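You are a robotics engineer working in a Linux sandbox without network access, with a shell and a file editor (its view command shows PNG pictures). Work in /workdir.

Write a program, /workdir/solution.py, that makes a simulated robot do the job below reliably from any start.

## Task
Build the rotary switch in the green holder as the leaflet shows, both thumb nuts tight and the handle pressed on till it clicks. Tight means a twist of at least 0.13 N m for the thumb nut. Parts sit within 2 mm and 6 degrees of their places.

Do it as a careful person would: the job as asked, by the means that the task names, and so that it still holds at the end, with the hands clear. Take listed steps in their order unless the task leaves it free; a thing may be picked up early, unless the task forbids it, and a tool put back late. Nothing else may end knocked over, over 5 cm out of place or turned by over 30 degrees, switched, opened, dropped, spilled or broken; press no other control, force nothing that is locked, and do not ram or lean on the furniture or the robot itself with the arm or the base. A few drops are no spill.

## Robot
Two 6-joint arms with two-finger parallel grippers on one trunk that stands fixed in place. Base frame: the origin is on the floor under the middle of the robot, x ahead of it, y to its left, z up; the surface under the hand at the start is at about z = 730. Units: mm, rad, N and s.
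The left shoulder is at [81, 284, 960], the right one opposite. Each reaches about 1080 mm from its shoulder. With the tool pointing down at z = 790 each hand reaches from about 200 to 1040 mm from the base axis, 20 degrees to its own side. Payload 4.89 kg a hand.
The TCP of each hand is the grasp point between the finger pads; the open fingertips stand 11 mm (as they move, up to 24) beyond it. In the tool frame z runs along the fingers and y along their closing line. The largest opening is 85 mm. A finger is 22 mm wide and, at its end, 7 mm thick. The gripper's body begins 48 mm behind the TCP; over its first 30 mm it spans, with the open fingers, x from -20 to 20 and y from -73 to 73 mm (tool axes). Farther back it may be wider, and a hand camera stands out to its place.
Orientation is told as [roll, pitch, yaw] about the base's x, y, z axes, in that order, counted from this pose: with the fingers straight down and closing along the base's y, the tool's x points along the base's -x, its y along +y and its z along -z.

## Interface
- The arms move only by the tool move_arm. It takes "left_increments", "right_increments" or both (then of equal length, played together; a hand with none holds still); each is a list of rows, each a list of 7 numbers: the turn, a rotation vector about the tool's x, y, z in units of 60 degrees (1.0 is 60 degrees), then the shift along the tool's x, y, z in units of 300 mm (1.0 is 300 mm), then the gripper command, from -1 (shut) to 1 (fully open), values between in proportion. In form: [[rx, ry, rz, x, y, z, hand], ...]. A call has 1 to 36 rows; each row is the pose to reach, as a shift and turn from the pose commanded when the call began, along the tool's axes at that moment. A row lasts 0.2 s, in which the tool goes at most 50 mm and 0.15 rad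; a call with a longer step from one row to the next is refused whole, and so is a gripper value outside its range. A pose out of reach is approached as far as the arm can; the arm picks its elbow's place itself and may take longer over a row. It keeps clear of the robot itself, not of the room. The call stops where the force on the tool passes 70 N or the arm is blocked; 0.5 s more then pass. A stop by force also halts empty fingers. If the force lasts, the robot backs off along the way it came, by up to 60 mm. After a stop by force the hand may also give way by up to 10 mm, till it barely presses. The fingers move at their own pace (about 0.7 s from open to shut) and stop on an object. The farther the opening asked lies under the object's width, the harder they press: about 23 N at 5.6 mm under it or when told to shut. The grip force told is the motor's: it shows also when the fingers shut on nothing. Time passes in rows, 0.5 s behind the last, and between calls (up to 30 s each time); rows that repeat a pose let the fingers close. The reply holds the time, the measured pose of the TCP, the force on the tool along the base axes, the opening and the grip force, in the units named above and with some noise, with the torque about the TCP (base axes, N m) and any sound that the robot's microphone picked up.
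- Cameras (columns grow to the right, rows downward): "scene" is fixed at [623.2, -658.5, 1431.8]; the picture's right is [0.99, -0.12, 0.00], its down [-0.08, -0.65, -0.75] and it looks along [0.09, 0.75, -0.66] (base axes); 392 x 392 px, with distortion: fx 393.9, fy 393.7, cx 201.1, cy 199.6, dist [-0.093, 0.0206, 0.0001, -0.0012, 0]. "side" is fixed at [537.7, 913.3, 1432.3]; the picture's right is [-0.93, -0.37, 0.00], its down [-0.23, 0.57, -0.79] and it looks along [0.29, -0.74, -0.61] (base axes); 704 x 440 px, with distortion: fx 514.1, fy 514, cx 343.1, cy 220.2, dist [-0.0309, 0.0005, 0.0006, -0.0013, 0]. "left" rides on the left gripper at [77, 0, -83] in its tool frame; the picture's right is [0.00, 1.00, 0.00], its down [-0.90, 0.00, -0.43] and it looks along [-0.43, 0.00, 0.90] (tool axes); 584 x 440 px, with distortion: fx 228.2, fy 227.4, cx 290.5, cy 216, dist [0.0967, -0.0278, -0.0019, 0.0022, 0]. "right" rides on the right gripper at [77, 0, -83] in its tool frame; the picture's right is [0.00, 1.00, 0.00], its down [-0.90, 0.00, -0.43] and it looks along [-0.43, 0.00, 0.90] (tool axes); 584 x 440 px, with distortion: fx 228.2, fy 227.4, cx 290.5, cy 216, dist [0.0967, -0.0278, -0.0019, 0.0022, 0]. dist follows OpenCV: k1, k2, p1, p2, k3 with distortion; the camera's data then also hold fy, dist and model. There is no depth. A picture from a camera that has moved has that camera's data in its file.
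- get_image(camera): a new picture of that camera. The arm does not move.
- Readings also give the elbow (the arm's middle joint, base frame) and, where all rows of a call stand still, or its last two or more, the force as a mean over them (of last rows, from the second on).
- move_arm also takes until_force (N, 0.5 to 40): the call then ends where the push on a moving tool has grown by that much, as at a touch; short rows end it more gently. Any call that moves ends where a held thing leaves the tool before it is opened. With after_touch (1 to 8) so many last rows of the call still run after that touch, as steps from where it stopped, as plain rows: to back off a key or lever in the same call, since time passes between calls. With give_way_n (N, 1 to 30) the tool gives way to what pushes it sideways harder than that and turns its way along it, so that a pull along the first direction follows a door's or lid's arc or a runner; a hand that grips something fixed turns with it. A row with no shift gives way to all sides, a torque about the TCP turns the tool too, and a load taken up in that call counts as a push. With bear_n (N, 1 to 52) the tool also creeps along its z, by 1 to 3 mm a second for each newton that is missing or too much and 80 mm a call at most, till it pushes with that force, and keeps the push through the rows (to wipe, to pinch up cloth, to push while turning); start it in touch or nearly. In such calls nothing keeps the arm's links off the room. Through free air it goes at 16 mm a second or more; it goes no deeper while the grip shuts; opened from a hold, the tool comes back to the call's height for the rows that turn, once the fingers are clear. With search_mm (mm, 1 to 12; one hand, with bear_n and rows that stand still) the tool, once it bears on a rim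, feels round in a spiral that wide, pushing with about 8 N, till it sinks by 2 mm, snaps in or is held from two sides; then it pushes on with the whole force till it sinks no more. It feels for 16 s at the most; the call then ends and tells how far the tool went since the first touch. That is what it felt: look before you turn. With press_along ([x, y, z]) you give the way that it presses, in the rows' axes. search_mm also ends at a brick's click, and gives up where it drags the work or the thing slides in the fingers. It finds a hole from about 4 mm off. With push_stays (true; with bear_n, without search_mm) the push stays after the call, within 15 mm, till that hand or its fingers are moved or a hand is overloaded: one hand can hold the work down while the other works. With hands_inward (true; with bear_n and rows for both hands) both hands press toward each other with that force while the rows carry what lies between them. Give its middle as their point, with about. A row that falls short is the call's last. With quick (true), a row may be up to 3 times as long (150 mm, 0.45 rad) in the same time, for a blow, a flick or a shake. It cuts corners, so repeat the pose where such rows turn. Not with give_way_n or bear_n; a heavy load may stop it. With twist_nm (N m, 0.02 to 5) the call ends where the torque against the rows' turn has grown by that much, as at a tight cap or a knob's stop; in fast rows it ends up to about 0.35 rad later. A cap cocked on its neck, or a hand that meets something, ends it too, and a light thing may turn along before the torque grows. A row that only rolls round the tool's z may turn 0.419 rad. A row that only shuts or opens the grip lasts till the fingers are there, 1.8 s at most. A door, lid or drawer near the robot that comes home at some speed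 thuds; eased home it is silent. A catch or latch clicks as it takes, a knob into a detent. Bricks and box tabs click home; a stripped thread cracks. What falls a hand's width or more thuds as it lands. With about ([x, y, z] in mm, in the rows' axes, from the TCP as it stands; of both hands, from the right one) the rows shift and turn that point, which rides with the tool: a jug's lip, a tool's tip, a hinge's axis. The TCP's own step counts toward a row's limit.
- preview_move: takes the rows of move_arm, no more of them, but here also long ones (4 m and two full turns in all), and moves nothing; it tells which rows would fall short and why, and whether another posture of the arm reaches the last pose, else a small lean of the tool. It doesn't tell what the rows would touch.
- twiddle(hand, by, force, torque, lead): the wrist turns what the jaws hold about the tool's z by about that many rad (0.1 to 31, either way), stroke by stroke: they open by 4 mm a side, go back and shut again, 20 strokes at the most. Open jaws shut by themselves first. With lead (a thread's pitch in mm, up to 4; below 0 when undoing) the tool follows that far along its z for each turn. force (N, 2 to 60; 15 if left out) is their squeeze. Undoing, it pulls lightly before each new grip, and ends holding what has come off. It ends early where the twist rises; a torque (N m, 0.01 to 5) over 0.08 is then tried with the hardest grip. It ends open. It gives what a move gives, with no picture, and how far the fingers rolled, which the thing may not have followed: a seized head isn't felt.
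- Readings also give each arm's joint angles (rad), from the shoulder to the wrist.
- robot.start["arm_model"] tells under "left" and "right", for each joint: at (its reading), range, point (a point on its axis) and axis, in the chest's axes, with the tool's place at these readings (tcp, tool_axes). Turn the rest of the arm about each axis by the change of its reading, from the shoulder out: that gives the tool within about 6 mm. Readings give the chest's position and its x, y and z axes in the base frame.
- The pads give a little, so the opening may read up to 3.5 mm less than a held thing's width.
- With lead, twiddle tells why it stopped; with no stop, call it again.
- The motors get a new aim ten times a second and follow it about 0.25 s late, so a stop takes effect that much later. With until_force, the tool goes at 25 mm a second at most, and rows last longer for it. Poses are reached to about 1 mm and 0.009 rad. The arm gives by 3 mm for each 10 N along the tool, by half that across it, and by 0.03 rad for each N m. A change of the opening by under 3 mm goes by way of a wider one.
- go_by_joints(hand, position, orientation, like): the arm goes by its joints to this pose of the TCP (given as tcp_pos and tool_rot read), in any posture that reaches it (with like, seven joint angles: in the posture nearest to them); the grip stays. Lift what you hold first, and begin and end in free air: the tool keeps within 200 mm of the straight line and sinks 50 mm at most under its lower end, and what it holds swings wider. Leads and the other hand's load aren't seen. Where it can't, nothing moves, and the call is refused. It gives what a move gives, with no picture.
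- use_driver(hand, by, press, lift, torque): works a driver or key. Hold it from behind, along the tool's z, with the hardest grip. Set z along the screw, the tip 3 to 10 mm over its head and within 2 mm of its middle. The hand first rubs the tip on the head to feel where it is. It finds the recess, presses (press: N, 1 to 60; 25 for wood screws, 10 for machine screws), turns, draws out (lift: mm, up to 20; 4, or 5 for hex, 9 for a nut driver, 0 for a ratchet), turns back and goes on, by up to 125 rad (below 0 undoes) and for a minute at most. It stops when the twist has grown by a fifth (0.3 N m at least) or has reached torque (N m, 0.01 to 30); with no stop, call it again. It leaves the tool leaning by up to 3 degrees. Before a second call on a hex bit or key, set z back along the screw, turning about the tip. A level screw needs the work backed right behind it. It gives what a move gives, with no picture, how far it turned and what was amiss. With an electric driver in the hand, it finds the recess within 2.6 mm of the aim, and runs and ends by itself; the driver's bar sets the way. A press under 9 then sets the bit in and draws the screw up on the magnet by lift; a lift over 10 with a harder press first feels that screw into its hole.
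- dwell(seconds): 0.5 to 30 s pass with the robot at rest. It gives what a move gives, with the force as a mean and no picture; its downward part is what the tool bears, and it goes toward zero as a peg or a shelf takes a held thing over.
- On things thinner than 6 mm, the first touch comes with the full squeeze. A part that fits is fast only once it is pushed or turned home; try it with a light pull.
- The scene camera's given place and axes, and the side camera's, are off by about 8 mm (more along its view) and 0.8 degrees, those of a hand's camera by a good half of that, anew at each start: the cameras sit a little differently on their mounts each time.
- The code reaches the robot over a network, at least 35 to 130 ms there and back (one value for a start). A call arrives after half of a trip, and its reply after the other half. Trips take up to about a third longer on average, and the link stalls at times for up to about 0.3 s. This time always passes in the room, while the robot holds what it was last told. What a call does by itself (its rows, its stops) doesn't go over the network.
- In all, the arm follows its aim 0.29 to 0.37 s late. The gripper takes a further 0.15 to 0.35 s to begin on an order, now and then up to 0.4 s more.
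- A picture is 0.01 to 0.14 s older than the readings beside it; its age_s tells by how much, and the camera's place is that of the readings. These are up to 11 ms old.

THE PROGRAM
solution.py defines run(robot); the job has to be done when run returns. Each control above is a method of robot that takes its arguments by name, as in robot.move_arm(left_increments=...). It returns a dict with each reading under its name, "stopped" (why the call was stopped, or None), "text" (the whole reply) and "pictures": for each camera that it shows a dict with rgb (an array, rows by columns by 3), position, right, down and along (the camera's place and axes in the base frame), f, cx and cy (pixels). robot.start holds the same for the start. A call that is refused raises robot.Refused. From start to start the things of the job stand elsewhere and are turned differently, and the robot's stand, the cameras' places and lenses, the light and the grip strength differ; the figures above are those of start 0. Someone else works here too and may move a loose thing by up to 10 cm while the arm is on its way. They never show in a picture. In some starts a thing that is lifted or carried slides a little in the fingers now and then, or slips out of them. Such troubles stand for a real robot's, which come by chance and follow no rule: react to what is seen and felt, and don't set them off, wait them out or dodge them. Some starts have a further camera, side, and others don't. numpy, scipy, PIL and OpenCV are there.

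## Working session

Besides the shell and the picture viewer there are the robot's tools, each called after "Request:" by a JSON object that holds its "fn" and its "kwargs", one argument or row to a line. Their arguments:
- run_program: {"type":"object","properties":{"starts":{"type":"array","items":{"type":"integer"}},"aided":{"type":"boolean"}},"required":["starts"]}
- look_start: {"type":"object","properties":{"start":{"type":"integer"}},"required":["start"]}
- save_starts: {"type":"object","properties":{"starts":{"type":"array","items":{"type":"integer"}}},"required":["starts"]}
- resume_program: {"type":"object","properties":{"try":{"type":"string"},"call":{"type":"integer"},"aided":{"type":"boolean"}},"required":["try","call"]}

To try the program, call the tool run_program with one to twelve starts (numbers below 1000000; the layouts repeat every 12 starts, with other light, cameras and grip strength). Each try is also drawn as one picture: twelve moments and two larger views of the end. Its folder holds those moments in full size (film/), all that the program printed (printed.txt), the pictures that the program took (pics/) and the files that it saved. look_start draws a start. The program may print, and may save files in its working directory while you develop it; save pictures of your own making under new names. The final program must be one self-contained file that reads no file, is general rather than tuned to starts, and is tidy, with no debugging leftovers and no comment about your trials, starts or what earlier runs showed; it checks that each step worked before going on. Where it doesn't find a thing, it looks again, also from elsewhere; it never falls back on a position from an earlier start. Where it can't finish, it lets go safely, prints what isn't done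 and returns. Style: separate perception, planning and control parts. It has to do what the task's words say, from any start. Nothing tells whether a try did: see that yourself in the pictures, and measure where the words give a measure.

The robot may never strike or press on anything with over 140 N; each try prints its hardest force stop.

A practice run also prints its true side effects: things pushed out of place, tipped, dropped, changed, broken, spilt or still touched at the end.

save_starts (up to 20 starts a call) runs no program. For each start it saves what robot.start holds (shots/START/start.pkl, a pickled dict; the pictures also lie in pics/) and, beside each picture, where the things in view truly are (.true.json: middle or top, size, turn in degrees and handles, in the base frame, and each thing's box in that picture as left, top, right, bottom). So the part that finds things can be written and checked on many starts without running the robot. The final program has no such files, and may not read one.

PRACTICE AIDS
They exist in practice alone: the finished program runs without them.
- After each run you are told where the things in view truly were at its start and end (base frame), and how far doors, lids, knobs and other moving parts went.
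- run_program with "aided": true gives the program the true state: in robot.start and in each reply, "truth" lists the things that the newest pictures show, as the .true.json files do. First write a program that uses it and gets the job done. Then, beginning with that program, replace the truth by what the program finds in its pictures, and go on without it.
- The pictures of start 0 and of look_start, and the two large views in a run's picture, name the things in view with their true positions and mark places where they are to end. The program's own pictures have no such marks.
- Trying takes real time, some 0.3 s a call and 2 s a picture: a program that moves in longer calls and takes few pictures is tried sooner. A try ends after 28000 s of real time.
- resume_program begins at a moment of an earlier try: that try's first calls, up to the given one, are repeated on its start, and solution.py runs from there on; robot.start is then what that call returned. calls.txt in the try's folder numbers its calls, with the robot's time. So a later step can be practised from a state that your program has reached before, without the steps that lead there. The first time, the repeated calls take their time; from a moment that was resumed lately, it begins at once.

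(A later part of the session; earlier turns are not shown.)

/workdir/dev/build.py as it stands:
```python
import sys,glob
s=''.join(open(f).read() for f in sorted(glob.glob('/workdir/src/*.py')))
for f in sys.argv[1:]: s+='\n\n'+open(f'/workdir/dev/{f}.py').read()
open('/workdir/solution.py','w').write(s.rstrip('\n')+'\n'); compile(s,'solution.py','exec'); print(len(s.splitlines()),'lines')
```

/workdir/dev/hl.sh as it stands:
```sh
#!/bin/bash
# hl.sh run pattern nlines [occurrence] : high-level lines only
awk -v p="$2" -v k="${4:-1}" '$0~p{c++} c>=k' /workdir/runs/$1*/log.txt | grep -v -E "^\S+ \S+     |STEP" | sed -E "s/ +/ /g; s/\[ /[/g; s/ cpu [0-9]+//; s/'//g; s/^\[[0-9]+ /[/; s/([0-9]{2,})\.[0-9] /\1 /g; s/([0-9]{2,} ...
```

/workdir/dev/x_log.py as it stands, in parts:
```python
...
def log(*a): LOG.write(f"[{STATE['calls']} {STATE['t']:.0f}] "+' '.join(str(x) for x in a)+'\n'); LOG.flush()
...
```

Request:
{"fn": "run_program", "kwargs": {
  "starts": [9000,9001,9002]
}}

```text
start 9000: the program ran to its end; ended at 934 s after 369 calls; force stops 0; side effects: none; picture: runs/027_start9000/film.png
truly, at the start (base frame, mm): rear plate middle [935.0, 50.0, 771.0], turned 5.0 degrees; flat spindle middle [955.0, -30.0, 778.0], turned -90.0 degrees; contact deck middle [708.0, 185.0, 737.0], turned 130.0 degrees; red cam middle [969.0, 144.0, 735.0], turned 146.0 degrees; contact bridge middle [766.0, 355.0, 735.0], turned 19.0 degrees; contact bridge middle [891.0, -202.0, 735.0], turned -154.0 degrees; contact deck middle [830.0, 462.0, 737.0], turned 13.0 degrees; yellow cam middle [689.0, 9.0, 735.0], turned -154.0 degrees; contact bridge middle [699.0, -164.0, 735.0], turned -95.0 degrees; contact bridge middle [985.0, -131.0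, 735.0], turned 76.0 degrees; contact deck middle [882.0, 282.0, 737.0], turned -133.0 degrees; blue cam middle [833.0, -7.0, 735.0], turned -33.0 degrees; contact bridge middle [754.0, -15.0, 735.0], turned 95.0 degrees; contact bridge middle [641.0, -97.0, 735.0], turned 67.0 degrees; front plate middle [976.0, 531.0, 738.0], turned -42.0 degrees; marking plate middle [582.0, 276.0, 734.0], turned -152.0 degrees
truly, at the end (base frame, mm): rear plate middle [840.0, 105.0, 781.0], turned -90.0 degrees; flat spindle middle [840.0, 105.0, 789.0], turned -90.0 degrees; contact deck middle [840.0, 104.0, 765.0], turned 90.0 degrees; red cam middle [840.0, 104.0, 774.0], turned -90.0 degrees; contact bridge middle [766.0, 355.0, 735.0], turned 19.0 degrees; contact bridge middle [820.0, 104.0, 774.0], turned -90.0 degrees; contact deck middle [830.0, 462.0, 737.0], turned 13.0 degrees; yellow cam middle [689.0, 9.0, 735.0], turned -154.0 degrees; contact bridge middle [699.0, -164.0, 735.0], turned -95.0 degrees; contact bridge middle [985.0, -131.0, 735.0], turned 76.0 degrees; contact deck middle [841.0, 105.0, 780.0], turned -90.0 degrees; blue cam middle [833.0, -7.0, 735.0], turned -33.0 degrees; contact bridge middle [859.0, 104.0, 774.0], turned -90.0 degrees; contact bridge middle [641.0, -97.0, 735.0], turned 67.0 degrees; front plate middle [976.0, 531.0, 738.0], turned -42.0 degrees; marking plate middle [582.0, 276.0, 734.0], turned -152.0 degrees
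deck 1: the deck left the fingers
deck 2: the deck 2 does not go into its seat
bridge 2: it is no longer in its seat
Giving up: test ends. Not done: yellow cam, bridge 3, bridge 4, deck 3, blue cam, bridge 5, bridge 6, front plate, thumb nut 1, thumb nut 2, marking plate, handle.

start 9001: the program ran to its end; ended at 748 s after 290 calls; force stops 0; side effects: none; picture: runs/027_start9001/film.png
truly, at the start (base frame, mm): rear plate middle [757.0, 225.0, 771.0], turned 14.0 degrees; flat spindle middle [905.0, -80.0, 778.0], turned -90.0 degrees; contact deck middle [623.0, 342.0, 737.0], turned -94.0 degrees; red cam middle [743.0, -198.0, 735.0], turned 49.0 degrees; contact bridge middle [701.0, -63.0, 735.0], turned -177.0 degrees; contact bridge middle [753.0, -311.0, 735.0], turned 129.0 degrees; contact deck middle [725.0, 413.0, 737.0], turned -145.0 degrees; yellow cam middle [598.0, -95.0, 735.0], turned 2.0 degrees; contact bridge middle [657.0, 25.0, 735.0], turned -159.0 degrees; contact bridge middle [818.0, -196.0, 735.0], turned -47.0 degrees; contact deck middle [889.0, 379.0, 737.0], turned -171.0 degrees; blue cam middle [883.0, -30.0, 735.0], turned 18.0 degrees; contact bridge middle [729.0, -147.0, 735.0], turned 74.0 degrees; contact bridge middle [897.0, -218.0, 735.0], turned 160.0 degrees; front plate middle [888.0, 172.0, 738.0], turned 91.0 degrees; marking plate middle [820.0, -79.0, 734.0], turned 82.0 degrees
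truly, at the end (base frame, mm): rear plate middle [790.0, 55.0, 781.0], turned -90.0 degrees; flat spindle middle [790.0, 55.0, 789.0], turned -90.0 degrees; contact deck middle [623.0, 342.0, 737.0], turned -94.0 degrees; red cam middle [790.0, 55.0, 774.0], turned 90.0 degrees; contact bridge middle [771.0, 54.0, 774.0], turned -90.0 degrees; contact bridge middle [753.0, -311.0, 735.0], turned 129.0 degrees; contact deck middle [790.0, 54.0, 780.0], turned 90.0 degrees; yellow cam middle [598.0, -95.0, 735.0], turned 2.0 degrees; contact bridge middle [657.0, 25.0, 735.0], turned -159.0 degrees; contact bridge middle [818.0, -196.0, 735.0], turned -47.0 degrees; contact deck middle [790.0, 54.0, 765.0], turned 90.0 degrees; blue cam middle [883.0, -30.0, 735.0], turned 18.0 degrees; contact bridge middle [729.0, -147.0, 735.0], turned 74.0 degrees; contact bridge middle [809.0, 53.0, 774.0], turned 90.0 degrees; front plate middle [888.0, 172.0, 738.0], turned 91.0 degrees; marking plate middle [820.0, -79.0, 734.0], turned 82.0 degrees
bridge 2: the bridge 2 is not in its seat
Giving up: test ends. Not done: yellow cam, bridge 3, bridge 4, deck 3, blue cam, bridge 5, bridge 6, front plate, thumb nut 1, thumb nut 2, marking plate, handle.

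start 9002: the program ran to its end; ended at 470 s after 181 calls; force stops 0; side effects: none; picture: runs/027_start9002/film.png
truly, at the start (base frame, mm): rear plate middle [706.0, 354.0, 771.0], turned 150.0 degrees; flat spindle middle [755.0, -80.0, 778.0], turned -90.0 degrees; contact deck middle [573.0, 352.0, 737.0], turned 46.0 degrees; red cam middle [670.0, 199.0, 735.0], turned 89.0 degrees; contact bridge middle [563.0, -116.0, 735.0], turned -67.0 degrees; contact bridge middle [349.0, -163.0, 735.0], turned -50.0 degrees; contact deck middle [755.0, 41.0, 737.0], turned 13.0 degrees; yellow cam middle [583.0, -354.0, 735.0], turned 126.0 degrees; contact bridge middle [866.0, -223.0, 735.0], turned 52.0 degrees; contact bridge middle [595.0, -100.0, 735.0], turned 151.0 degrees; contact deck middle [831.0, 441.0, 737.0], turned 80.0 degrees; blue cam middle [537.0, -190.0, 735.0], turned 43.0 degrees; contact bridge middle [384.0, -251.0, 735.0], turned 59.0 degrees; contact bridge middle [537.0, -35.0, 735.0], turned -147.0 degrees; front plate middle [743.0, 202.0, 738.0], turned 161.0 degrees; marking plate middle [540.0, 67.0, 734.0], turned -75.0 degrees
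truly, at the end (base frame, mm): rear plate middle [640.0, 55.0, 781.0], turned 90.0 degrees; flat spindle middle [640.0, 55.0, 789.0], turned -90.0 degrees; contact deck middle [640.0, 54.0, 780.0], turned -90.0 degrees; red cam middle [640.0, 55.0, 774.0], turned 90.0 degrees; contact bridge middle [622.0, 55.0, 774.0], turned -92.0 degrees; contact bridge middle [349.0, -163.0, 735.0], turned -50.0 degrees; contact deck middle [640.0, 55.0, 765.0], turned -90.0 degrees; yellow cam middle [583.0, -354.0, 735.0], turned 126.0 degrees; contact bridge middle [659.0, 55.0, 774.0], turned 90.0 degrees; contact bridge middle [595.0, -100.0, 735.0], turned 151.0 degrees; contact deck middle [831.0, 441.0, 737.0], turned 80.0 degrees; blue cam middle [537.0, -190.0, 735.0], turned 43.0 degrees; contact bridge middle [384.0, -251.0, 735.0], turned 59.0 degrees; contact bridge middle [537.0, -35.0, 735.0], turned -147.0 degrees; front plate middle [743.0, 202.0, 738.0], turned 161.0 degrees; marking plate middle [540.0, 67.0, 734.0], turned -75.0 degrees
Giving up: test ends. Not done: yellow cam, bridge 3, bridge 4, deck 3, blue cam, bridge 5, bridge 6, front plate, thumb nut 1, thumb nut 2, marking plate, handle.
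```

```bash
cd /workdir/dev; ./hl.sh 027_start9000 "STEP bridge 2" 26 | cut -c1-150; echo; ./hl.sh 027_start9001 "STEP bridge 2" 18| cut -c1-150; echo;  ./hl.sh 027_start9002 "STEP bridge 2" 6| cut -c1-150; cat > chk.sh <<'E'
#!/bin/bash
# chk.sh prefix: per run, last twiddles of each nut, snaps, troubles
for d in /workdir/runs/$1*; do
  echo -n "$(basename $d): "; grep -E "TWIDDLE|PLACED thumb" $d/log.txt | sed -E 's/.*TWIDDLE ([0-9.]+) (T|F).*rolled: ([-0-9.]+).*/\1\2(\3)/; s/.*PLACED.*/|/' | grep -v "0.145F(1.5" | tr '\n' ' ' | sed -E 's/\(([0-9]\.[0-9]{1,2})[0-9]*\)/(\1)/g'
  echo " snap $(grep -c 'heard: snap' $d/log.txt) crack $(grep -c 'crack' $d/log.txt) trouble $(grep -c TROUBLE $d/log.txt)"
done
E
chmod +x chk.sh; ./chk.sh 026
```

```text
[532] TAKE bridge [891 -201 735] yaw 27 tilt 0 sc 0.79 right w 16 open 38 lean [0.05 -0.09] cost 4.6
[551] SEEN (bridge, [-0.19 0.6 0 ] [-0 -0 -1.15], 0.74)
[585] TAKE deck [882 282 737] yaw 47 tilt 0 sc 0.67 left w 56 open 78 lean [0 -0.] cost 0.9
[604] SEEN (deck, [0.19 0.57 0 ] [-0 -0 -0.01], 0.72)
[647] TROUBLE the deck 2 does not go into its seat
[647] RECOVER
[650] PUT [650 164 730 ] yaw 90 tilt 0 False
[690] EXAMINE deck [650 164 737] yaw 90 tilt 0 sc 1.00 -> deck [649 166 737] yaw 90 tilt 0 sc 0.63
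[723] EXAMINE bridge [820 103 773] yaw -90 tilt 0 sc 1.00 -> bridge [814 103 778] yaw 89 tilt 0 sc 0.60
[759] EXAMINE bridge [858 103 773] yaw 91 tilt 0 sc 1.00 -> bridge [858 104 773] yaw -89 tilt 0 sc 0.56
[794] EXAMINE red cam [840 104 773] yaw -90 tilt 0 sc 1.00 -> red cam [840 104 774 ] yaw -91 tilt 0 sc 0.55
[794] TAKE bridge [814 103 778] yaw 89 tilt 0 sc 0.60 left w 15 open 30 lean [-0 -0.] cost 3.7
[815] PUT [630 64 730 ] yaw 90 tilt 0 False
[850] EXAMINE bridge [630 64 735] yaw 90 tilt 0 sc 1.00 -> bridge [630 65 735] yaw 89 tilt 0 sc 0.58
[850] TAKE bridge [630 65 735] yaw 89 tilt 0 sc 0.58 left w 16 open 38 lean [-0 0.] cost 0.1
[861] SEEN (bridge, [-0.17 0.01 -0 ] [0 0 1.51], 0.61)
[888] PLACED bridge [-0.55 -0.15 -0.1 ] [0.28 0.16 0.76] 0.62
[888] TAKE deck [649 166 737] yaw 90 tilt 0 sc 0.63 left w 56 open 78 lean [-0 0.] cost 0.3
[895] SEEN (deck, [0.12 0.1 0 ] [-0 -0 -0.03], 0.71)
[923] PLACED deck [-0.11 0.52 0.53] [-0.22 0.18 -0.32] 0.71
[923] EXC Traceback (most recent call last):
 File "solution.py", line 2480, in _build
 try: _bb(s)
 ~~~^^^
 File "solution.py", line 2129, in build
 self._do_step()

[444] TAKE bridge [701 -63 735] yaw 3 tilt 0 sc 0.73 right w 16 open 38 lean [0 -0.] cost 0.3
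[451] SEEN (bridge, [-0.19 0.28 0 ] [-0 0 -0.34], 0.72)
[505] EXAMINE bridge [770 53 773] yaw -90 tilt 0 sc 1.00 -> bridge [764 53 778] yaw 91 tilt 0 sc 0.63
[505] TROUBLE the bridge 2 is not in its seat
[505] RECOVER
[517] SEARCH bridge [770 53 773] yaw -90 tilt 0 sc 1.00
[555] FALLEN 2 [bridge [764 53 778] yaw 90 tilt 0 sc 0.62, bridge [809 53 774 ] yaw 90 tilt 0 sc 0.59]
[596] EXAMINE bridge [764 53 778] yaw 90 tilt 0 sc 0.62 -> bridge [764 53 778] yaw 90 tilt 0 sc 0.67
[596] FOUND bridge [764 53 778] yaw 90 tilt 0 sc 0.67 merit 0.45
[596] TAKE bridge [764 53 778] yaw 90 tilt 0 sc 0.67 left w 15 open 30 lean [-0 0.] cost 5.6
[623] PUT [579 54 730 ] yaw 90 tilt 0 False
[658] EXAMINE bridge [579 54 735] yaw 90 tilt 0 sc 1.00 -> bridge [580 53 735] yaw 90 tilt 0 sc 0.64
[658] TAKE bridge [580 53 735] yaw 90 tilt 0 sc 0.64 left w 16 open 38 lean [-0 0.] cost 0.1
[667] SEEN (bridge, [0.08 -0.46 -0 ] [0 0 -0.07], 0.63)
[696] PLACED bridge [-0.52 0.03 -0.2 ] [0.06 -0.29 -0.49] 0.57
[696] TAKE deck [724 413 737] yaw 35 tilt 0 sc 0.73 left w 56 open 78 lean [0 0.] cost 0.1
[703] SEEN (deck, [0.21 -0.11 -0 ] [0 -0 0.], 0.78)
[737] PLACED deck [0.51 0.25 -0.04] [-0.07 -0.44 0.19] 0.76

[372] TAKE bridge [562 -115 735] yaw -67 tilt 0 sc 0.73 right w 16 open 38 lean [-0 -0.] cost 0.0
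[381] SEEN (bridge, [-0.34 0.09 0 ] [-0 -0 -0.28], 0.54)
[405] TAKE deck [572 352 737] yaw 46 tilt 0 sc 0.74 left w 56 open 78 lean [-0 -0.] cost 0.8
[420] SEEN (deck, [0.07 -0.07 0 ] [-0 -0 -0.03], 0.75)
[460] PLACED deck [0.69 -0.05 -0.09] [0.07 -0.23 -0.08] 0.71
[460] EXC Traceback (most recent call last):
026_start8004: 0.145T(0.47) 0.22T(0.62) 0.27T(0.01) 0.145T(0.15) | 0.145T(0.17) 0.22T(0.33) 0.27T(0.97) 0.145T(0.01) |  snap 1 crack 0 trouble 2
026_start8005: 0.145T(0.62) 0.22T(1.23) 0.27F(1.50) 0.145T(0.01) | 0.145T(0.01) 0.22T(0.41) 0.27F(1.50) 0.145T(0.34) |  snap 1 crack 0 trouble 0
026_start8006: 0.145T(0.0) 0.22T(0.22) 0.27F(1.50) 0.145T(0.34) | 0.145T(0.78) 0.22T(0.97) 0.27F(1.50) 0.145T(0.0) |  snap 1 crack 0 trouble 3
026_start8007: 0.145T(0.27) 0.22T(0.27) 0.27T(1.08) 0.145T(0.0) | 0.145T(0.69) 0.22T(0.54) 0.27T(0.64) 0.145T(0.01) |  snap 1 crack 0 trouble 2
026_start8008:  snap 0 crack 0 trouble 21
026_start8009: 0.145T(0.14) 0.22T(0.90) 0.27T(0.14) 0.145T(0.01) | 0.145T(0.62) 0.22T(0.0) 0.27T(0.31) 0.145T(0.14) |  snap 1 crack 0 trouble 1
026_start8010: 0.145T(0.80) 0.22T(0.71) 0.27T(0.22) 0.145T(0.14) | 0.145T(0.62) 0.22T(0.0) 0.27T(0.15) 0.145T(0.29) |  snap 1 crack 0 trouble 0
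026_start8011: 0.145T(0.45) 0.22T(0.14) 0.27T(0.15) 0.145T(0.14) | 0.145T(0.0) 0.22T(0.01) 0.27T(0.15) 0.145T(0.27) |  snap 1 crack 0 trouble 2
026_start8012: 0.145T(0.0) 0.22T(0.29) 0.27T(0.89) 0.145T(0.01) | 0.145T(0.66) 0.22T(0.29) 0.27T(0.66) 0.145T(0.0) |  snap 1 crack 0 trouble 4
026_start8013: 0.145T(0.27) 0.22T(0.45) 0.27T(0.68) 0.145T(0.14) | 0.145T(0.15) 0.22T(0.48) 0.27T(0.01) 0.145T(0.01) |  snap 1 crack 0 trouble 3
026_start8014: 0.145T(0.45) 0.22T(0.36) 0.27T(0.14) 0.145T(0.0) | 0.145T(0.0) 0.22T(0.15) 0.27T(0.31) 0.145T(0.0) |  snap 1 crack 0 trouble 0
026_start8015: 0.145T(0.01) 0.22T(0.17) 0.27F(1.48) 0.145T(0.36) | 0.145T(1.06) 0.22T(1.27) 0.27F(1.50) 0.145T(0.17) |  snap 1 crack 0 trouble 0
```

```bash
cd /workdir/dev; python build.py x_log; awk 'length>120' ../src/*.py; df -h /workdir | tail -1
```

```text
2501 lines
/dev/vda        252G  7.2G   74G   9% /
```

Request:
{"fn": "run_program", "kwargs": {
  "starts": [10008,10009,10010,10011,10012,10013,10014,10015,10016,10017,10018,10019]
}}

```text
start 10008: the program ran to its end; ended at 2503 s after 913 calls; force stops 0; side effects: none; picture: runs/028_start10008/film.png
truly, at the start (base frame, mm): rear plate middle [935.0, 50.0, 771.0], turned 5.0 degrees; flat spindle middle [955.0, -30.0, 778.0], turned -90.0 degrees; contact deck middle [708.0, 185.0, 737.0], turned 130.0 degrees; red cam middle [969.0, 144.0, 735.0], turned 146.0 degrees; contact bridge middle [766.0, 355.0, 735.0], turned 19.0 degrees; contact bridge middle [891.0, -202.0, 735.0], turned -154.0 degrees; contact deck middle [830.0, 462.0, 737.0], turned 13.0 degrees; yellow cam middle [689.0, 9.0, 735.0], turned -154.0 degrees; contact bridge middle [699.0, -164.0, 735.0], turned -95.0 degrees;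 contact bridge middle [985.0, -131.0, 735.0], turned 76.0 degrees; contact deck middle [882.0, 282.0, 737.0], turned -133.0 degrees; blue cam middle [833.0, -7.0, 735.0], turned -33.0 degrees; contact bridge middle [754.0, -15.0, 735.0], turned 95.0 degrees; contact bridge middle [641.0, -97.0, 735.0], turned 67.0 degrees; front plate middle [976.0, 531.0, 738.0], turned -42.0 degrees; marking plate middle [582.0, 276.0, 734.0], turned -152.0 degrees
truly, at the end (base frame, mm): rear plate middle [840.0, 105.0, 781.0], turned -90.0 degrees; flat spindle middle [839.0, 105.0, 789.0], turned -90.0 degrees; contact deck middle [708.0, 185.0, 737.0], turned 130.0 degrees; red cam middle [839.0, 105.0, 774.0], turned -90.0 degrees; contact bridge middle [820.0, 106.0, 789.0], turned 91.0 degrees; contact deck middle [840.0, 105.0, 765.0], turned -91.0 degrees; yellow cam middle [839.0, 105.0, 789.0], turned -90.0 degrees; contact bridge middle [858.0, 106.0, 789.0], turned 90.0 degrees; contact bridge middle [985.0, -131.0, 735.0], turned 76.0 degrees; contact deck middle [839.0, 106.0, 780.0], turned 90.0 degrees; blue cam middle [833.0, -7.0, 735.0], turned -33.0 degrees; contact bridge middle [859.0, 104.0, 774.0], turned -88.0 degrees; contact bridge middle [630.0, 105.0, 735.0], turned 75.0 degrees; front plate middle [976.0, 531.0, 738.0], turned -42.0 degrees; marking plate middle [582.0, 276.0, 734.0], turned -152.0 degrees; thumb nut middle [807.0, -54.0, 736.0], turned -1.0 degrees
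deck 2: the deck left the fingers
bridge 4: the bridge 4 is not in its seat
bridge 4: the bridge 4 met something over its place
bridge 4: the bridge left the fingers
bridge 4: the bridge 4 met something over its place
bridge 4: the bridge 4 met something over its place
bridge 4: the bridge 4 met something over its place
bridge 4: the bridge 4 met something over its place
bridge 4: the bridge 4 met something over its place
bridge 4: the bridge 4 met something over its place
bridge 4: the bridge 4 met something over its place
bridge 4: the bridge 4 met something over its place
bridge 4: the bridge 4 met something over its place
bridge 4: the bridge 4 met something over its place
bridge 4: the bridge 4 met something over its place
bridge 4: the bridge 4 met something over its place
bridge 4: the bridge 4 met something over its place
bridge 4: the bridge 4 met something over its place
bridge 4: the bridge 4 met something over its place
bridge 4: the bridge 4 met something over its place
bridge 4: the fingers shut to 18.0 mm on the bridge
Giving up: the bridge 4 could not be fitted. Not done: bridge 4, deck 3, blue cam, bridge 5, bridge 6, front plate, thumb nut 1, thumb nut 2, marking plate, handle.

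start 10009: the program ran to its end; ended at 1716 s after 646 calls; force stops 0; side effects: none; picture: runs/028_start10009/film.png
truly, at the start (base frame, mm): rear plate middle [757.0, 225.0, 771.0], turned 14.0 degrees; flat spindle middle [905.0, -80.0, 778.0], turned -90.0 degrees; contact deck middle [623.0, 342.0, 737.0], turned -94.0 degrees; red cam middle [743.0, -198.0, 735.0], turned 49.0 degrees; contact bridge middle [701.0, -63.0, 735.0], turned -177.0 degrees; contact bridge middle [753.0, -311.0, 735.0], turned 129.0 degrees; contact deck middle [725.0, 413.0, 737.0], turned -145.0 degrees; yellow cam middle [598.0, -95.0, 735.0], turned 2.0 degrees; contact bridge middle [657.0, 25.0, 735.0], turned -159.0 degrees; contact bridge middle [818.0, -196.0, 735.0], turned -47.0 degrees; contact deck middle [889.0, 379.0, 737.0], turned -171.0 degrees; blue cam middle [883.0, -30.0, 735.0], turned 18.0 degrees; contact bridge middle [729.0, -147.0, 735.0], turned 74.0 degrees; contact bridge middle [897.0, -218.0, 735.0], turned 160.0 degrees; front plate middle [888.0, 172.0, 738.0], turned 91.0 degrees; marking plate middle [820.0, -79.0, 734.0], turned 82.0 degrees
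truly, at the end (base frame, mm): rear plate middle [790.0, 55.0, 781.0], turned -90.0 degrees; flat spindle middle [791.0, 55.0, 789.0], turned -90.0 degrees; contact deck middle [791.0, 56.0, 795.0], turned 90.0 degrees; red cam middle [790.0, 55.0, 774.0], turned 90.0 degrees; contact bridge middle [809.0, 55.0, 774.0], turned 90.0 degrees; contact bridge middle [772.0, 56.0, 804.0], turned 90.0 degrees; contact deck middle [791.0, 55.0, 780.0], turned 91.0 degrees; yellow cam middle [790.0, 55.0, 789.0], turned 90.0 degrees; contact bridge middle [810.0, 56.0, 804.0], turned 90.0 degrees; contact bridge middle [772.0, 54.0, 789.0], turned -90.0 degrees; contact deck middle [790.0, 55.0, 765.0], turned 90.0 degrees; blue cam middle [790.0, 55.0, 804.0], turned -90.0 degrees; contact bridge middle [771.0, 54.0, 774.0], turned 90.0 degrees; contact bridge middle [810.0, 55.0, 789.0], turned 91.0 degrees; front plate middle [790.0, 56.0, 811.0], turned 89.0 degrees; marking plate middle [790.0, 56.0, 818.0], turned 88.0 degrees

start 10010: the program ran to its end; ended at 1694 s after 646 calls; force stops 0; side effects: none; picture: runs/028_start10010/film.png
truly, at the start (base frame, mm): rear plate middle [706.0, 354.0, 771.0], turned 150.0 degrees; flat spindle middle [755.0, -80.0, 778.0], turned -90.0 degrees; contact deck middle [573.0, 352.0, 737.0], turned 46.0 degrees; red cam middle [670.0, 199.0, 735.0], turned 89.0 degrees; contact bridge middle [563.0, -116.0, 735.0], turned -67.0 degrees; contact bridge middle [349.0, -163.0, 735.0], turned -50.0 degrees; contact deck middle [755.0, 41.0, 737.0], turned 13.0 degrees; yellow cam middle [583.0, -354.0, 735.0], turned 126.0 degrees; contact bridge middle [866.0, -223.0, 735.0], turned 52.0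 degrees; contact bridge middle [595.0, -100.0, 735.0], turned 151.0 degrees; contact deck middle [831.0, 441.0, 737.0], turned 80.0 degrees; blue cam middle [537.0, -190.0, 735.0], turned 43.0 degrees; contact bridge middle [384.0, -251.0, 735.0], turned 59.0 degrees; contact bridge middle [537.0, -35.0, 735.0], turned -147.0 degrees; front plate middle [743.0, 202.0, 738.0], turned 161.0 degrees; marking plate middle [540.0, 67.0, 734.0], turned -75.0 degrees
truly, at the end (base frame, mm): rear plate middle [640.0, 54.0, 781.0], turned 90.0 degrees; flat spindle middle [640.0, 55.0, 789.0], turned -90.0 degrees; contact deck middle [640.0, 55.0, 780.0], turned -90.0 degrees; red cam middle [640.0, 55.0, 774.0], turned 90.0 degrees; contact bridge middle [659.0, 55.0, 789.0], turned 90.0 degrees; contact bridge middle [621.0, 55.0, 789.0], turned -91.0 degrees; contact deck middle [640.0, 55.0, 765.0], turned 89.0 degrees; yellow cam middle [640.0, 55.0, 789.0], turned 90.0 degrees; contact bridge middle [659.0, 55.0, 804.0], turned 90.0 degrees; contact bridge middle [621.0, 56.0, 774.0], turned -91.0 degrees; contact deck middle [639.0, 55.0, 795.0], turned -90.0 degrees; blue cam middle [640.0, 55.0, 804.0], turned -90.0 degrees; contact bridge middle [621.0, 55.0, 804.0], turned -90.0 degrees; contact bridge middle [659.0, 55.0, 774.0], turned 89.0 degrees; front plate middle [639.0, 55.0, 811.0], turned 90.0 degrees; marking plate middle [639.0, 55.0, 818.0], turned 89.0 degrees
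bridge 2: the bridge left the fingers
thumb nut 2: the thumb nut left the fingers

start 10011: the program ran to its end; ended at 1843 s after 680 calls; force stops 0; side effects: none; picture: runs/028_start10011/film.png
truly, at the start (base frame, mm): rear plate middle [598.0, 310.0, 771.0], turned -65.0 degrees; flat spindle middle [905.0, 20.0, 778.0], turned -90.0 degrees; contact deck middle [902.0, 517.0, 737.0], turned -168.0 degrees; red cam middle [928.0, 234.0, 735.0], turned 139.0 degrees; contact bridge middle [811.0, -46.0, 735.0], turned -156.0 degrees; contact bridge middle [893.0, 140.0, 735.0], turned 20.0 degrees; contact deck middle [656.0, 134.0, 737.0], turned 142.0 degrees; yellow cam middle [882.0, -80.0, 735.0], turned 107.0 degrees; contact bridge middle [740.0, -153.0, 735.0], turned 158.0 degrees; contact bridge middle [601.0, 45.0, 735.0], turned 45.0 degrees; contact deck middle [756.0, 338.0, 737.0], turned 31.0 degrees; blue cam middle [976.0, -170.0, 735.0], turned -38.0 degrees; contact bridge middle [760.0, 62.0, 735.0], turned 98.0 degrees; contact bridge middle [858.0, 279.0, 735.0], turned -105.0 degrees; front plate middle [893.0, 349.0, 738.0], turned -160.0 degrees; marking plate middle [877.0, 90.0, 734.0], turned 105.0 degrees
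truly, at the end (base frame, mm): rear plate middle [790.0, 155.0, 781.0], turned -90.0 degrees; flat spindle middle [790.0, 155.0, 789.0], turned -91.0 degrees; contact deck middle [789.0, 155.0, 780.0], turned -89.0 degrees; red cam middle [790.0, 155.0, 774.0], turned 89.0 degrees; contact bridge middle [771.0, 155.0, 789.0], turned -90.0 degrees; contact bridge middle [808.0, 155.0, 789.0], turned -89.0 degrees; contact deck middle [790.0, 155.0, 795.0], turned 90.0 degrees; yellow cam middle [790.0, 155.0, 789.0], turned 89.0 degrees; contact bridge middle [771.0, 155.0, 804.0], turned 90.0 degrees; contact deck middle [790.0, 154.0, 765.0], turned -91.0 degrees; blue cam middle [790.0, 155.0, 804.0], turned -91.0 degrees; contact bridge middle [772.0, 155.0, 774.0], turned 89.0 degrees; contact bridge middle [809.0, 155.0, 804.0], turned -90.0 degrees; front plate middle [790.0, 155.0, 811.0], turned 90.0 degrees; marking plate middle [790.0, 155.0, 818.0], turned -90.0 degrees; thumb nut middle [790.0, 124.0, 820.0], turned -142.0 degrees
rear plate: the rear plate left the fingers
deck 2: the deck left the fingers
blue cam: the blue cam left the fingers

start 10012: the program ran to its end; ended at 1562 s after 599 calls; force stops 0; side effects: none; picture: runs/028_start10012/film.png
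truly, at the start (base frame, mm): rear plate middle [609.0, 206.0, 771.0], turned -39.0 degrees; flat spindle middle [905.0, -180.0, 778.0], turned -90.0 degrees; contact deck middle [905.0, -22.0, 737.0], turned 42.0 degrees; red cam middle [975.0, -314.0, 735.0], turned 9.0 degrees; contact bridge middle [795.0, -198.0, 735.0], turned -15.0 degrees; contact bridge middle [838.0, -272.0, 735.0], turned 57.0 degrees; contact deck middle [756.0, 257.0, 737.0], turned 163.0 degrees; yellow cam middle [1045.0, -315.0, 735.0], turned -145.0 degrees; contact bridge middle [853.0, -147.0, 735.0], turned 84.0 degrees; contact bridge middle [683.0, -19.0, 735.0], turned -58.0 degrees; contact deck middle [875.0, 302.0, 737.0], turned -63.0 degrees; blue cam middle [899.0, 53.0, 735.0], turned 108.0 degrees; contact bridge middle [836.0, 76.0, 735.0], turned 85.0 degrees; contact bridge middle [789.0, -268.0, 735.0], turned 94.0 degrees; front plate middle [673.0, 93.0, 738.0], turned -117.0 degrees; marking plate middle [846.0, 156.0, 734.0], turned -72.0 degrees
truly, at the end (base frame, mm): rear plate middle [790.0, -45.0, 781.0], turned 90.0 degrees; flat spindle middle [790.0, -45.0, 789.0], turned -90.0 degrees; contact deck middle [791.0, -45.0, 765.0], turned 91.0 degrees; red cam middle [790.0, -45.0, 774.0], turned 90.0 degrees; contact bridge middle [771.0, -44.0, 804.0], turned -90.0 degrees; contact bridge middle [771.0, -46.0, 774.0], turned 90.0 degrees; contact deck middle [790.0, -44.0, 795.0], turned 90.0 degrees; yellow cam middle [790.0, -45.0, 789.0], turned -90.0 degrees; contact bridge middle [810.0, -44.0, 789.0], turned 90.0 degrees; contact bridge middle [809.0, -45.0, 774.0], turned 91.0 degrees; contact deck middle [791.0, -45.0, 780.0], turned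 -90.0 degrees; blue cam middle [790.0, -45.0, 804.0], turned 90.0 degrees; contact bridge middle [772.0, -45.0, 789.0], turned 90.0 degrees; contact bridge middle [809.0, -44.0, 804.0], turned -90.0 degrees; front plate middle [790.0, -44.0, 811.0], turned -90.0 degrees; marking plate middle [789.0, -44.0, 818.0], turned -91.0 degrees
marking plate: the marking plate left the fingers

start 10013: the program ran to its end; ended at 1489 s after 594 calls; force stops 0; side effects: none; picture: runs/028_start10013/film.png
truly, at the start (base frame, mm): rear plate middle [636.0, -32.0, 771.0], turned -46.0 degrees; flat spindle middle [855.0, -130.0, 778.0], turned -90.0 degrees; contact deck middle [620.0, 97.0, 737.0], turned 4.0 degrees; red cam middle [858.0, -67.0, 735.0], turned 66.0 degrees; contact bridge middle [722.0, -317.0, 735.0], turned -166.0 degrees; contact bridge middle [708.0, -427.0, 735.0], turned 100.0 degrees; contact deck middle [805.0, 187.0, 737.0], turned 67.0 degrees; yellow cam middle [748.0, -150.0, 735.0], turned 18.0 degrees; contact bridge middle [726.0, -240.0, 735.0], turned 71.0 degrees; contact bridge middle [506.0, -214.0, 735.0], turned -103.0 degrees; contact deck middle [858.0, 356.0, 737.0], turned -148.0 degrees; blue cam middle [848.0, 34.0, 735.0], turned 77.0 degrees; contact bridge middle [656.0, -161.0, 735.0], turned 26.0 degrees; contact bridge middle [682.0, -126.0, 735.0], turned 167.0 degrees; front plate middle [580.0, 378.0, 738.0], turned -79.0 degrees; marking plate middle [624.0, 247.0, 734.0], turned -28.0 degrees
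truly, at the end (base frame, mm): rear plate middle [740.0, 4.0, 781.0], turned 90.0 degrees; flat spindle middle [740.0, 5.0, 789.0], turned -90.0 degrees; contact deck middle [740.0, 5.0, 795.0], turned 90.0 degrees; red cam middle [740.0, 5.0, 774.0], turned 90.0 degrees; contact bridge middle [759.0, 4.0, 789.0], turned 90.0 degrees; contact bridge middle [759.0, 4.0, 804.0], turned -90.0 degrees; contact deck middle [740.0, 5.0, 765.0], turned -90.0 degrees; yellow cam middle [740.0, 5.0, 789.0], turned 90.0 degrees; contact bridge middle [721.0, 4.0, 789.0], turned 90.0 degrees; contact bridge middle [721.0, 4.0, 804.0], turned -90.0 degrees; contact deck middle [740.0, 5.0, 780.0], turned 90.0 degrees; blue cam middle [740.0, 5.0, 804.0], turned 90.0 degrees; contact bridge middle [721.0, 5.0, 774.0], turned 90.0 degrees; contact bridge middle [759.0, 4.0, 774.0], turned -90.0 degrees; front plate middle [739.0, 5.0, 811.0], turned -90.0 degrees; marking plate middle [739.0, 4.0, 818.0], turned 90.0 degrees
deck 2: the deck left the fingers

start 10014: the program ran to its end; ended at 1675 s after 674 calls; force stops 0; side effects: none; picture: runs/028_start10014/film.png
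truly, at the start (base frame, mm): rear plate middle [613.0, -81.0, 771.0], turned 60.0 degrees; flat spindle middle [755.0, -80.0, 778.0], turned -90.0 degrees; contact deck middle [491.0, 236.0, 737.0], turned 12.0 degrees; red cam middle [543.0, -32.0, 735.0], turned -179.0 degrees; contact bridge middle [712.0, 153.0, 735.0], turned 75.0 degrees; contact bridge middle [706.0, 183.0, 735.0], turned 8.0 degrees; contact deck middle [606.0, 332.0, 737.0], turned -80.0 degrees; yellow cam middle [378.0, -48.0, 735.0], turned 61.0 degrees; contact bridge middle [905.0, -179.0, 735.0], turned -95.0 degrees; contact bridge middle [780.0, 17.0, 735.0], turned 36.0 degrees; contact deck middle [751.0, 398.0, 737.0], turned -10.0 degrees; blue cam middle [611.0, 184.0, 735.0], turned -7.0 degrees; contact bridge middle [736.0, -142.0, 735.0], turned -171.0 degrees; contact bridge middle [800.0, -181.0, 735.0], turned -64.0 degrees; front plate middle [428.0, 136.0, 738.0], turned 30.0 degrees; marking plate middle [719.0, 261.0, 734.0], turned 92.0 degrees
truly, at the end (base frame, mm): rear plate middle [640.0, 55.0, 781.0], turned 90.0 degrees; flat spindle middle [640.0, 54.0, 789.0], turned -90.0 degrees; contact deck middle [640.0, 55.0, 795.0], turned -90.0 degrees; red cam middle [640.0, 54.0, 774.0], turned 90.0 degrees; contact bridge middle [621.0, 55.0, 774.0], turned -90.0 degrees; contact bridge middle [659.0, 54.0, 774.0], turned -91.0 degrees; contact deck middle [640.0, 54.0, 765.0], turned -90.0 degrees; contact bridge middle [621.0, 55.0, 804.0], turned -90.0 degrees; contact bridge middle [659.0, 55.0, 804.0], turned -90.0 degrees; contact deck middle [640.0, 55.0, 780.0], turned -90.0 degrees; blue cam middle [640.0, 54.0, 804.0], turned -90.0 degrees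; contact bridge middle [659.0, 55.0, 789.0], turned 90.0 degrees; contact bridge middle [621.0, 56.0, 789.0], turned -90.0 degrees; front plate middle [641.0, 54.0, 811.0], turned 90.0 degrees; marking plate middle [640.0, 54.0, 818.0], turned 90.0 degrees; thumb nut middle [640.0, 86.0, 820.0], turned -132.0 degrees
bridge 1: the bridge 1 is not in its seat

start 10015: the program ran to its end; ended at 1635 s after 672 calls; force stops 0; side effects: none; picture: runs/028_start10015/film.png
truly, at the start (base frame, mm): rear plate middle [670.0, 134.0, 771.0], turned -41.0 degrees; flat spindle middle [905.0, -130.0, 778.0], turned -90.0 degrees; contact deck middle [593.0, 270.0, 737.0], turned -60.0 degrees; red cam middle [653.0, -15.0, 735.0], turned -4.0 degrees; contact bridge middle [808.0, -113.0, 735.0], turned -157.0 degrees; contact bridge middle [707.0, -59.0, 735.0], turned 165.0 degrees; contact deck middle [821.0, 269.0, 737.0], turned -53.0 degrees; yellow cam middle [783.0, -374.0, 735.0], turned -95.0 degrees; contact bridge middle [675.0, -168.0, 735.0], turned 12.0 degrees; contact bridge middle [858.0, -80.0, 735.0], turned 46.0 degrees; contact deck middle [1048.0, 318.0, 737.0], turned 43.0 degrees; blue cam middle [690.0, 44.0, 735.0], turned 144.0 degrees; contact bridge middle [814.0, -153.0, 735.0], turned -48.0 degrees; contact bridge middle [880.0, 17.0, 735.0], turned 46.0 degrees; front plate middle [777.0, 160.0, 738.0], turned 84.0 degrees; marking plate middle [933.0, 239.0, 734.0], turned -101.0 degrees
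truly, at the end (base frame, mm): rear plate middle [790.0, 5.0, 781.0], turned 90.0 degrees; flat spindle middle [790.0, 5.0, 789.0], turned -90.0 degrees; contact deck middle [790.0, 4.0, 780.0], turned -89.0 degrees; red cam middle [790.0, 4.0, 774.0], turned -90.0 degrees; contact bridge middle [810.0, 5.0, 804.0], turned -91.0 degrees; contact bridge middle [772.0, 5.0, 774.0], turned 89.0 degrees; contact deck middle [791.0, 5.0, 765.0], turned -90.0 degrees; yellow cam middle [790.0, 5.0, 789.0], turned -90.0 degrees; contact bridge middle [771.0, 4.0, 789.0], turned 91.0 degrees; contact bridge middle [772.0, 5.0, 804.0], turned -91.0 degrees; contact deck middle [791.0, 5.0, 795.0], turned 89.0 degrees; blue cam middle [790.0, 5.0, 804.0], turned 90.0 degrees; contact bridge middle [809.0, 5.0, 789.0], turned 91.0 degrees; contact bridge middle [810.0, 5.0, 774.0], turned -91.0 degrees; front plate middle [790.0, 5.0, 811.0], turned 89.0 degrees; marking plate middle [790.0, 5.0, 818.0], turned 89.0 degrees
handle: the left hand did not get through (it fell short)

start 10016: the program ran to its end; ended at 1370 s after 533 calls; force stops 0; side effects: none; picture: runs/028_start10016/film.png
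truly, at the start (base frame, mm): rear plate middle [700.0, 106.0, 771.0], turned -131.0 degrees; flat spindle middle [955.0, -130.0, 778.0], turned -90.0 degrees; contact deck middle [796.0, 331.0, 737.0], turned 141.0 degrees; red cam middle [739.0, -90.0, 735.0], turned 88.0 degrees; contact bridge middle [855.0, 256.0, 735.0], turned 95.0 degrees; contact bridge middle [977.0, -236.0, 735.0], turned 141.0 degrees; contact deck middle [619.0, 313.0, 737.0], turned 110.0 degrees; yellow cam middle [758.0, -296.0, 735.0], turned 43.0 degrees; contact bridge middle [677.0, -119.0, 735.0], turned 64.0 degrees; contact bridge middle [929.0, -286.0, 735.0], turned 29.0 degrees; contact deck middle [946.0, 231.0, 737.0], turned -31.0 degrees; blue cam middle [754.0, -242.0, 735.0], turned 37.0 degrees; contact bridge middle [851.0, -159.0, 735.0], turned 39.0 degrees; contact bridge middle [929.0, -355.0, 735.0], turned 100.0 degrees; front plate middle [965.0, -19.0, 738.0], turned 11.0 degrees; marking plate middle [720.0, -5.0, 734.0], turned 71.0 degrees
truly, at the end (base frame, mm): rear plate middle [840.0, 5.0, 781.0], turned -90.0 degrees; flat spindle middle [840.0, 5.0, 789.0], turned -90.0 degrees; contact deck middle [840.0, 5.0, 795.0], turned 89.0 degrees; red cam middle [841.0, 5.0, 774.0], turned 89.0 degrees; contact bridge middle [822.0, 5.0, 789.0], turned 89.0 degrees; contact bridge middle [821.0, 4.0, 774.0], turned 91.0 degrees; contact deck middle [841.0, 5.0, 780.0], turned 89.0 degrees; yellow cam middle [841.0, 5.0, 789.0], turned 90.0 degrees; contact bridge middle [859.0, 5.0, 789.0], turned -91.0 degrees; contact deck middle [840.0, 4.0, 765.0], turned -89.0 degrees; blue cam middle [840.0, 5.0, 804.0], turned 90.0 degrees; contact bridge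 middle [859.0, 4.0, 774.0], turned -89.0 degrees; contact bridge middle [822.0, 6.0, 804.0], turned 89.0 degrees; front plate middle [840.0, 5.0, 811.0], turned 90.0 degrees; marking plate middle [840.0, 5.0, 818.0], turned 90.0 degrees; thumb nut middle [840.0, -26.0, 820.0], turned -34.0 degrees

start 10017: the program ran to its end; ended at 1403 s after 565 calls; force stops 0; side effects: none; picture: runs/028_start10017/film.png
truly, at the start (base frame, mm): rear plate middle [686.0, 266.0, 771.0], turned -165.0 degrees; flat spindle middle [905.0, -30.0, 778.0], turned -90.0 degrees; contact deck middle [565.0, 349.0, 737.0], turned 92.0 degrees; red cam middle [666.0, 175.0, 735.0], turned 147.0 degrees; contact bridge middle [687.0, 3.0, 735.0], turned 47.0 degrees; contact bridge middle [891.0, 48.0, 735.0], turned -74.0 degrees; contact deck middle [767.0, 413.0, 737.0], turned -5.0 degrees; yellow cam middle [660.0, 97.0, 735.0], turned 68.0 degrees; contact bridge middle [753.0, 8.0, 735.0], turned 64.0 degrees; contact bridge middle [905.0, 108.0, 735.0], turned 160.0 degrees; contact deck middle [920.0, 450.0, 737.0], turned 160.0 degrees; blue cam middle [820.0, 207.0, 735.0], turned -66.0 degrees; contact bridge middle [918.0, -244.0, 735.0], turned 38.0 degrees; contact bridge middle [808.0, -31.0, 735.0], turned -86.0 degrees; front plate middle [843.0, 295.0, 738.0], turned -53.0 degrees; marking plate middle [598.0, 35.0, 734.0], turned -28.0 degrees
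truly, at the end (base frame, mm): rear plate middle [790.0, 105.0, 781.0], turned 90.0 degrees; flat spindle middle [790.0, 105.0, 789.0], turned -90.0 degrees; contact deck middle [791.0, 104.0, 765.0], turned -90.0 degrees; red cam middle [791.0, 105.0, 774.0], turned 90.0 degrees; contact bridge middle [809.0, 105.0, 804.0], turned -90.0 degrees; contact bridge middle [772.0, 105.0, 774.0], turned -90.0 degrees; contact deck middle [790.0, 104.0, 780.0], turned -90.0 degrees; yellow cam middle [791.0, 105.0, 789.0], turned 90.0 degrees; contact bridge middle [810.0, 105.0, 774.0], turned 90.0 degrees; contact bridge middle [772.0, 105.0, 789.0], turned 90.0 degrees; contact deck middle [790.0, 105.0, 795.0], turned 90.0 degrees; blue cam middle [791.0, 105.0, 804.0], turned -90.0 degrees; contact bridge middle [771.0, 105.0, 804.0], turned 90.0 degrees; contact bridge middle [810.0, 105.0, 789.0], turned 90.0 degrees; front plate middle [790.0, 105.0, 811.0], turned -91.0 degrees; marking plate middle [790.0, 105.0, 818.0], turned -90.0 degrees

start 10018: the program ran to its end; ended at 1559 s after 658 calls; force stops 0; side effects: none; picture: runs/028_start10018/film.png
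truly, at the start (base frame, mm): rear plate middle [681.0, 119.0, 771.0], turned 95.0 degrees; flat spindle middle [955.0, -180.0, 778.0], turned -90.0 degrees; contact deck middle [728.0, -17.0, 737.0], turned -95.0 degrees; red cam middle [670.0, -121.0, 735.0], turned 67.0 degrees; contact bridge middle [699.0, -307.0, 735.0], turned 59.0 degrees; contact bridge middle [600.0, -148.0, 735.0], turned 2.0 degrees; contact deck middle [868.0, 117.0, 737.0], turned -135.0 degrees; yellow cam middle [940.0, -118.0, 735.0], turned 151.0 degrees; contact bridge middle [955.0, -274.0, 735.0], turned 53.0 degrees; contact bridge middle [985.0, -123.0, 735.0], turned 40.0 degrees; contact deck middle [828.0, 308.0, 737.0], turned -129.0 degrees; blue cam middle [865.0, -177.0, 735.0], turned -15.0 degrees; contact bridge middle [843.0, -431.0, 735.0], turned 177.0 degrees; contact bridge middle [866.0, -278.0, 735.0], turned -118.0 degrees; front plate middle [968.0, 79.0, 738.0], turned -78.0 degrees; marking plate middle [719.0, 209.0, 734.0], turned 37.0 degrees
truly, at the end (base frame, mm): rear plate middle [840.0, -45.0, 781.0], turned 90.0 degrees; flat spindle middle [840.0, -45.0, 789.0], turned -90.0 degrees; contact deck middle [841.0, -45.0, 765.0], turned -90.0 degrees; red cam middle [840.0, -45.0, 774.0], turned 90.0 degrees; contact bridge middle [822.0, -46.0, 789.0], turned 90.0 degrees; contact bridge middle [860.0, -46.0, 789.0], turned 90.0 degrees; contact deck middle [841.0, -45.0, 795.0], turned 90.0 degrees; yellow cam middle [840.0, -45.0, 789.0], turned 90.0 degrees; contact bridge middle [822.0, -45.0, 774.0], turned 90.0 degrees; contact bridge middle [822.0, -45.0, 804.0], turned 90.0 degrees; contact deck middle [841.0, -46.0, 780.0], turned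 90.0 degrees; blue cam middle [840.0, -45.0, 804.0], turned 90.0 degrees; contact bridge middle [860.0, -45.0, 804.0], turned 90.0 degrees; contact bridge middle [860.0, -45.0, 774.0], turned 90.0 degrees; front plate middle [840.0, -45.0, 811.0], turned 89.0 degrees; marking plate middle [841.0, -45.0, 818.0], turned 90.0 degrees

start 10019: the program ran to its end; ended at 2487 s after 909 calls; force stops 0; side effects: none; picture: runs/028_start10019/film.png
truly, at the start (base frame, mm): rear plate middle [620.0, 74.0, 771.0], turned 92.0 degrees; flat spindle middle [905.0, -130.0, 778.0], turned -90.0 degrees; contact deck middle [619.0, 270.0, 737.0], turned -19.0 degrees; red cam middle [908.0, -195.0, 735.0], turned -133.0 degrees; contact bridge middle [687.0, -258.0, 735.0], turned 86.0 degrees; contact bridge middle [917.0, -332.0, 735.0], turned 126.0 degrees; contact deck middle [755.0, 184.0, 737.0], turned 57.0 degrees; yellow cam middle [779.0, -425.0, 735.0], turned 93.0 degrees; contact bridge middle [756.0, -206.0, 735.0], turned -177.0 degrees; contact bridge middle [824.0, -100.0, 735.0], turned 65.0 degrees; contact deck middle [972.0, 306.0, 737.0], turned -101.0 degrees; blue cam middle [647.0, -237.0, 735.0], turned -17.0 degrees; contact bridge middle [699.0, -60.0, 735.0], turned 167.0 degrees; contact bridge middle [873.0, -27.0, 735.0], turned -112.0 degrees; front plate middle [909.0, 95.0, 738.0], turned -68.0 degrees; marking plate middle [915.0, 210.0, 734.0], turned 123.0 degrees
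truly, at the end (base frame, mm): rear plate middle [790.0, 5.0, 781.0], turned 90.0 degrees; flat spindle middle [790.0, 5.0, 789.0], turned -90.0 degrees; contact deck middle [790.0, 6.0, 780.0], turned 90.0 degrees; red cam middle [791.0, 5.0, 774.0], turned -90.0 degrees; contact bridge middle [810.0, 6.0, 774.0], turned -90.0 degrees; contact bridge middle [581.0, 4.0, 735.0], turned 91.0 degrees; contact deck middle [791.0, 6.0, 765.0], turned -90.0 degrees; yellow cam middle [790.0, 5.0, 789.0], turned 91.0 degrees; contact bridge middle [772.0, 6.0, 774.0], turned 90.0 degrees; contact bridge middle [771.0, 6.0, 789.0], turned -90.0 degrees; contact deck middle [972.0, 306.0, 737.0], turned -101.0 degrees; blue cam middle [647.0, -237.0, 735.0], turned -17.0 degrees; contact bridge middle [810.0, 5.0, 789.0], turned -91.0 degrees; contact bridge middle [873.0, -27.0, 735.0], turned -112.0 degrees; front plate middle [909.0, 95.0, 738.0], turned -68.0 degrees; marking plate middle [915.0, 210.0, 734.0], turned 123.0 degrees
bridge 4: the bridge 4 is not in its seat
bridge 4: the bridge 4 met something over its place
bridge 4: the bridge 4 met something over its place
bridge 4: the bridge 4 met something over its place
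bridge 4: the bridge 4 does not go into its seat
bridge 4: the bridge 4 met something over its place
bridge 4: the bridge left the fingers
bridge 4: the bridge 4 met something over its place
bridge 4: the bridge 4 met something over its place
bridge 4: the bridge 4 met something over its place
bridge 4: the bridge 4 met something over its place
bridge 4: the bridge 4 met something over its place
bridge 4: the bridge 4 met something over its place
bridge 4: the bridge 4 met something over its place
bridge 4: the bridge 4 met something over its place
bridge 4: the bridge 4 met something over its place
bridge 4: the bridge 4 met something over its place
bridge 4: the bridge 4 met something over its place
bridge 4: the left hand cannot settle on its place
Giving up: the bridge 4 could not be fitted. Not done: bridge 4, deck 3, blue cam, bridge 5, bridge 6, front plate, thumb nut 1, thumb nut 2, marking plate, handle.
```

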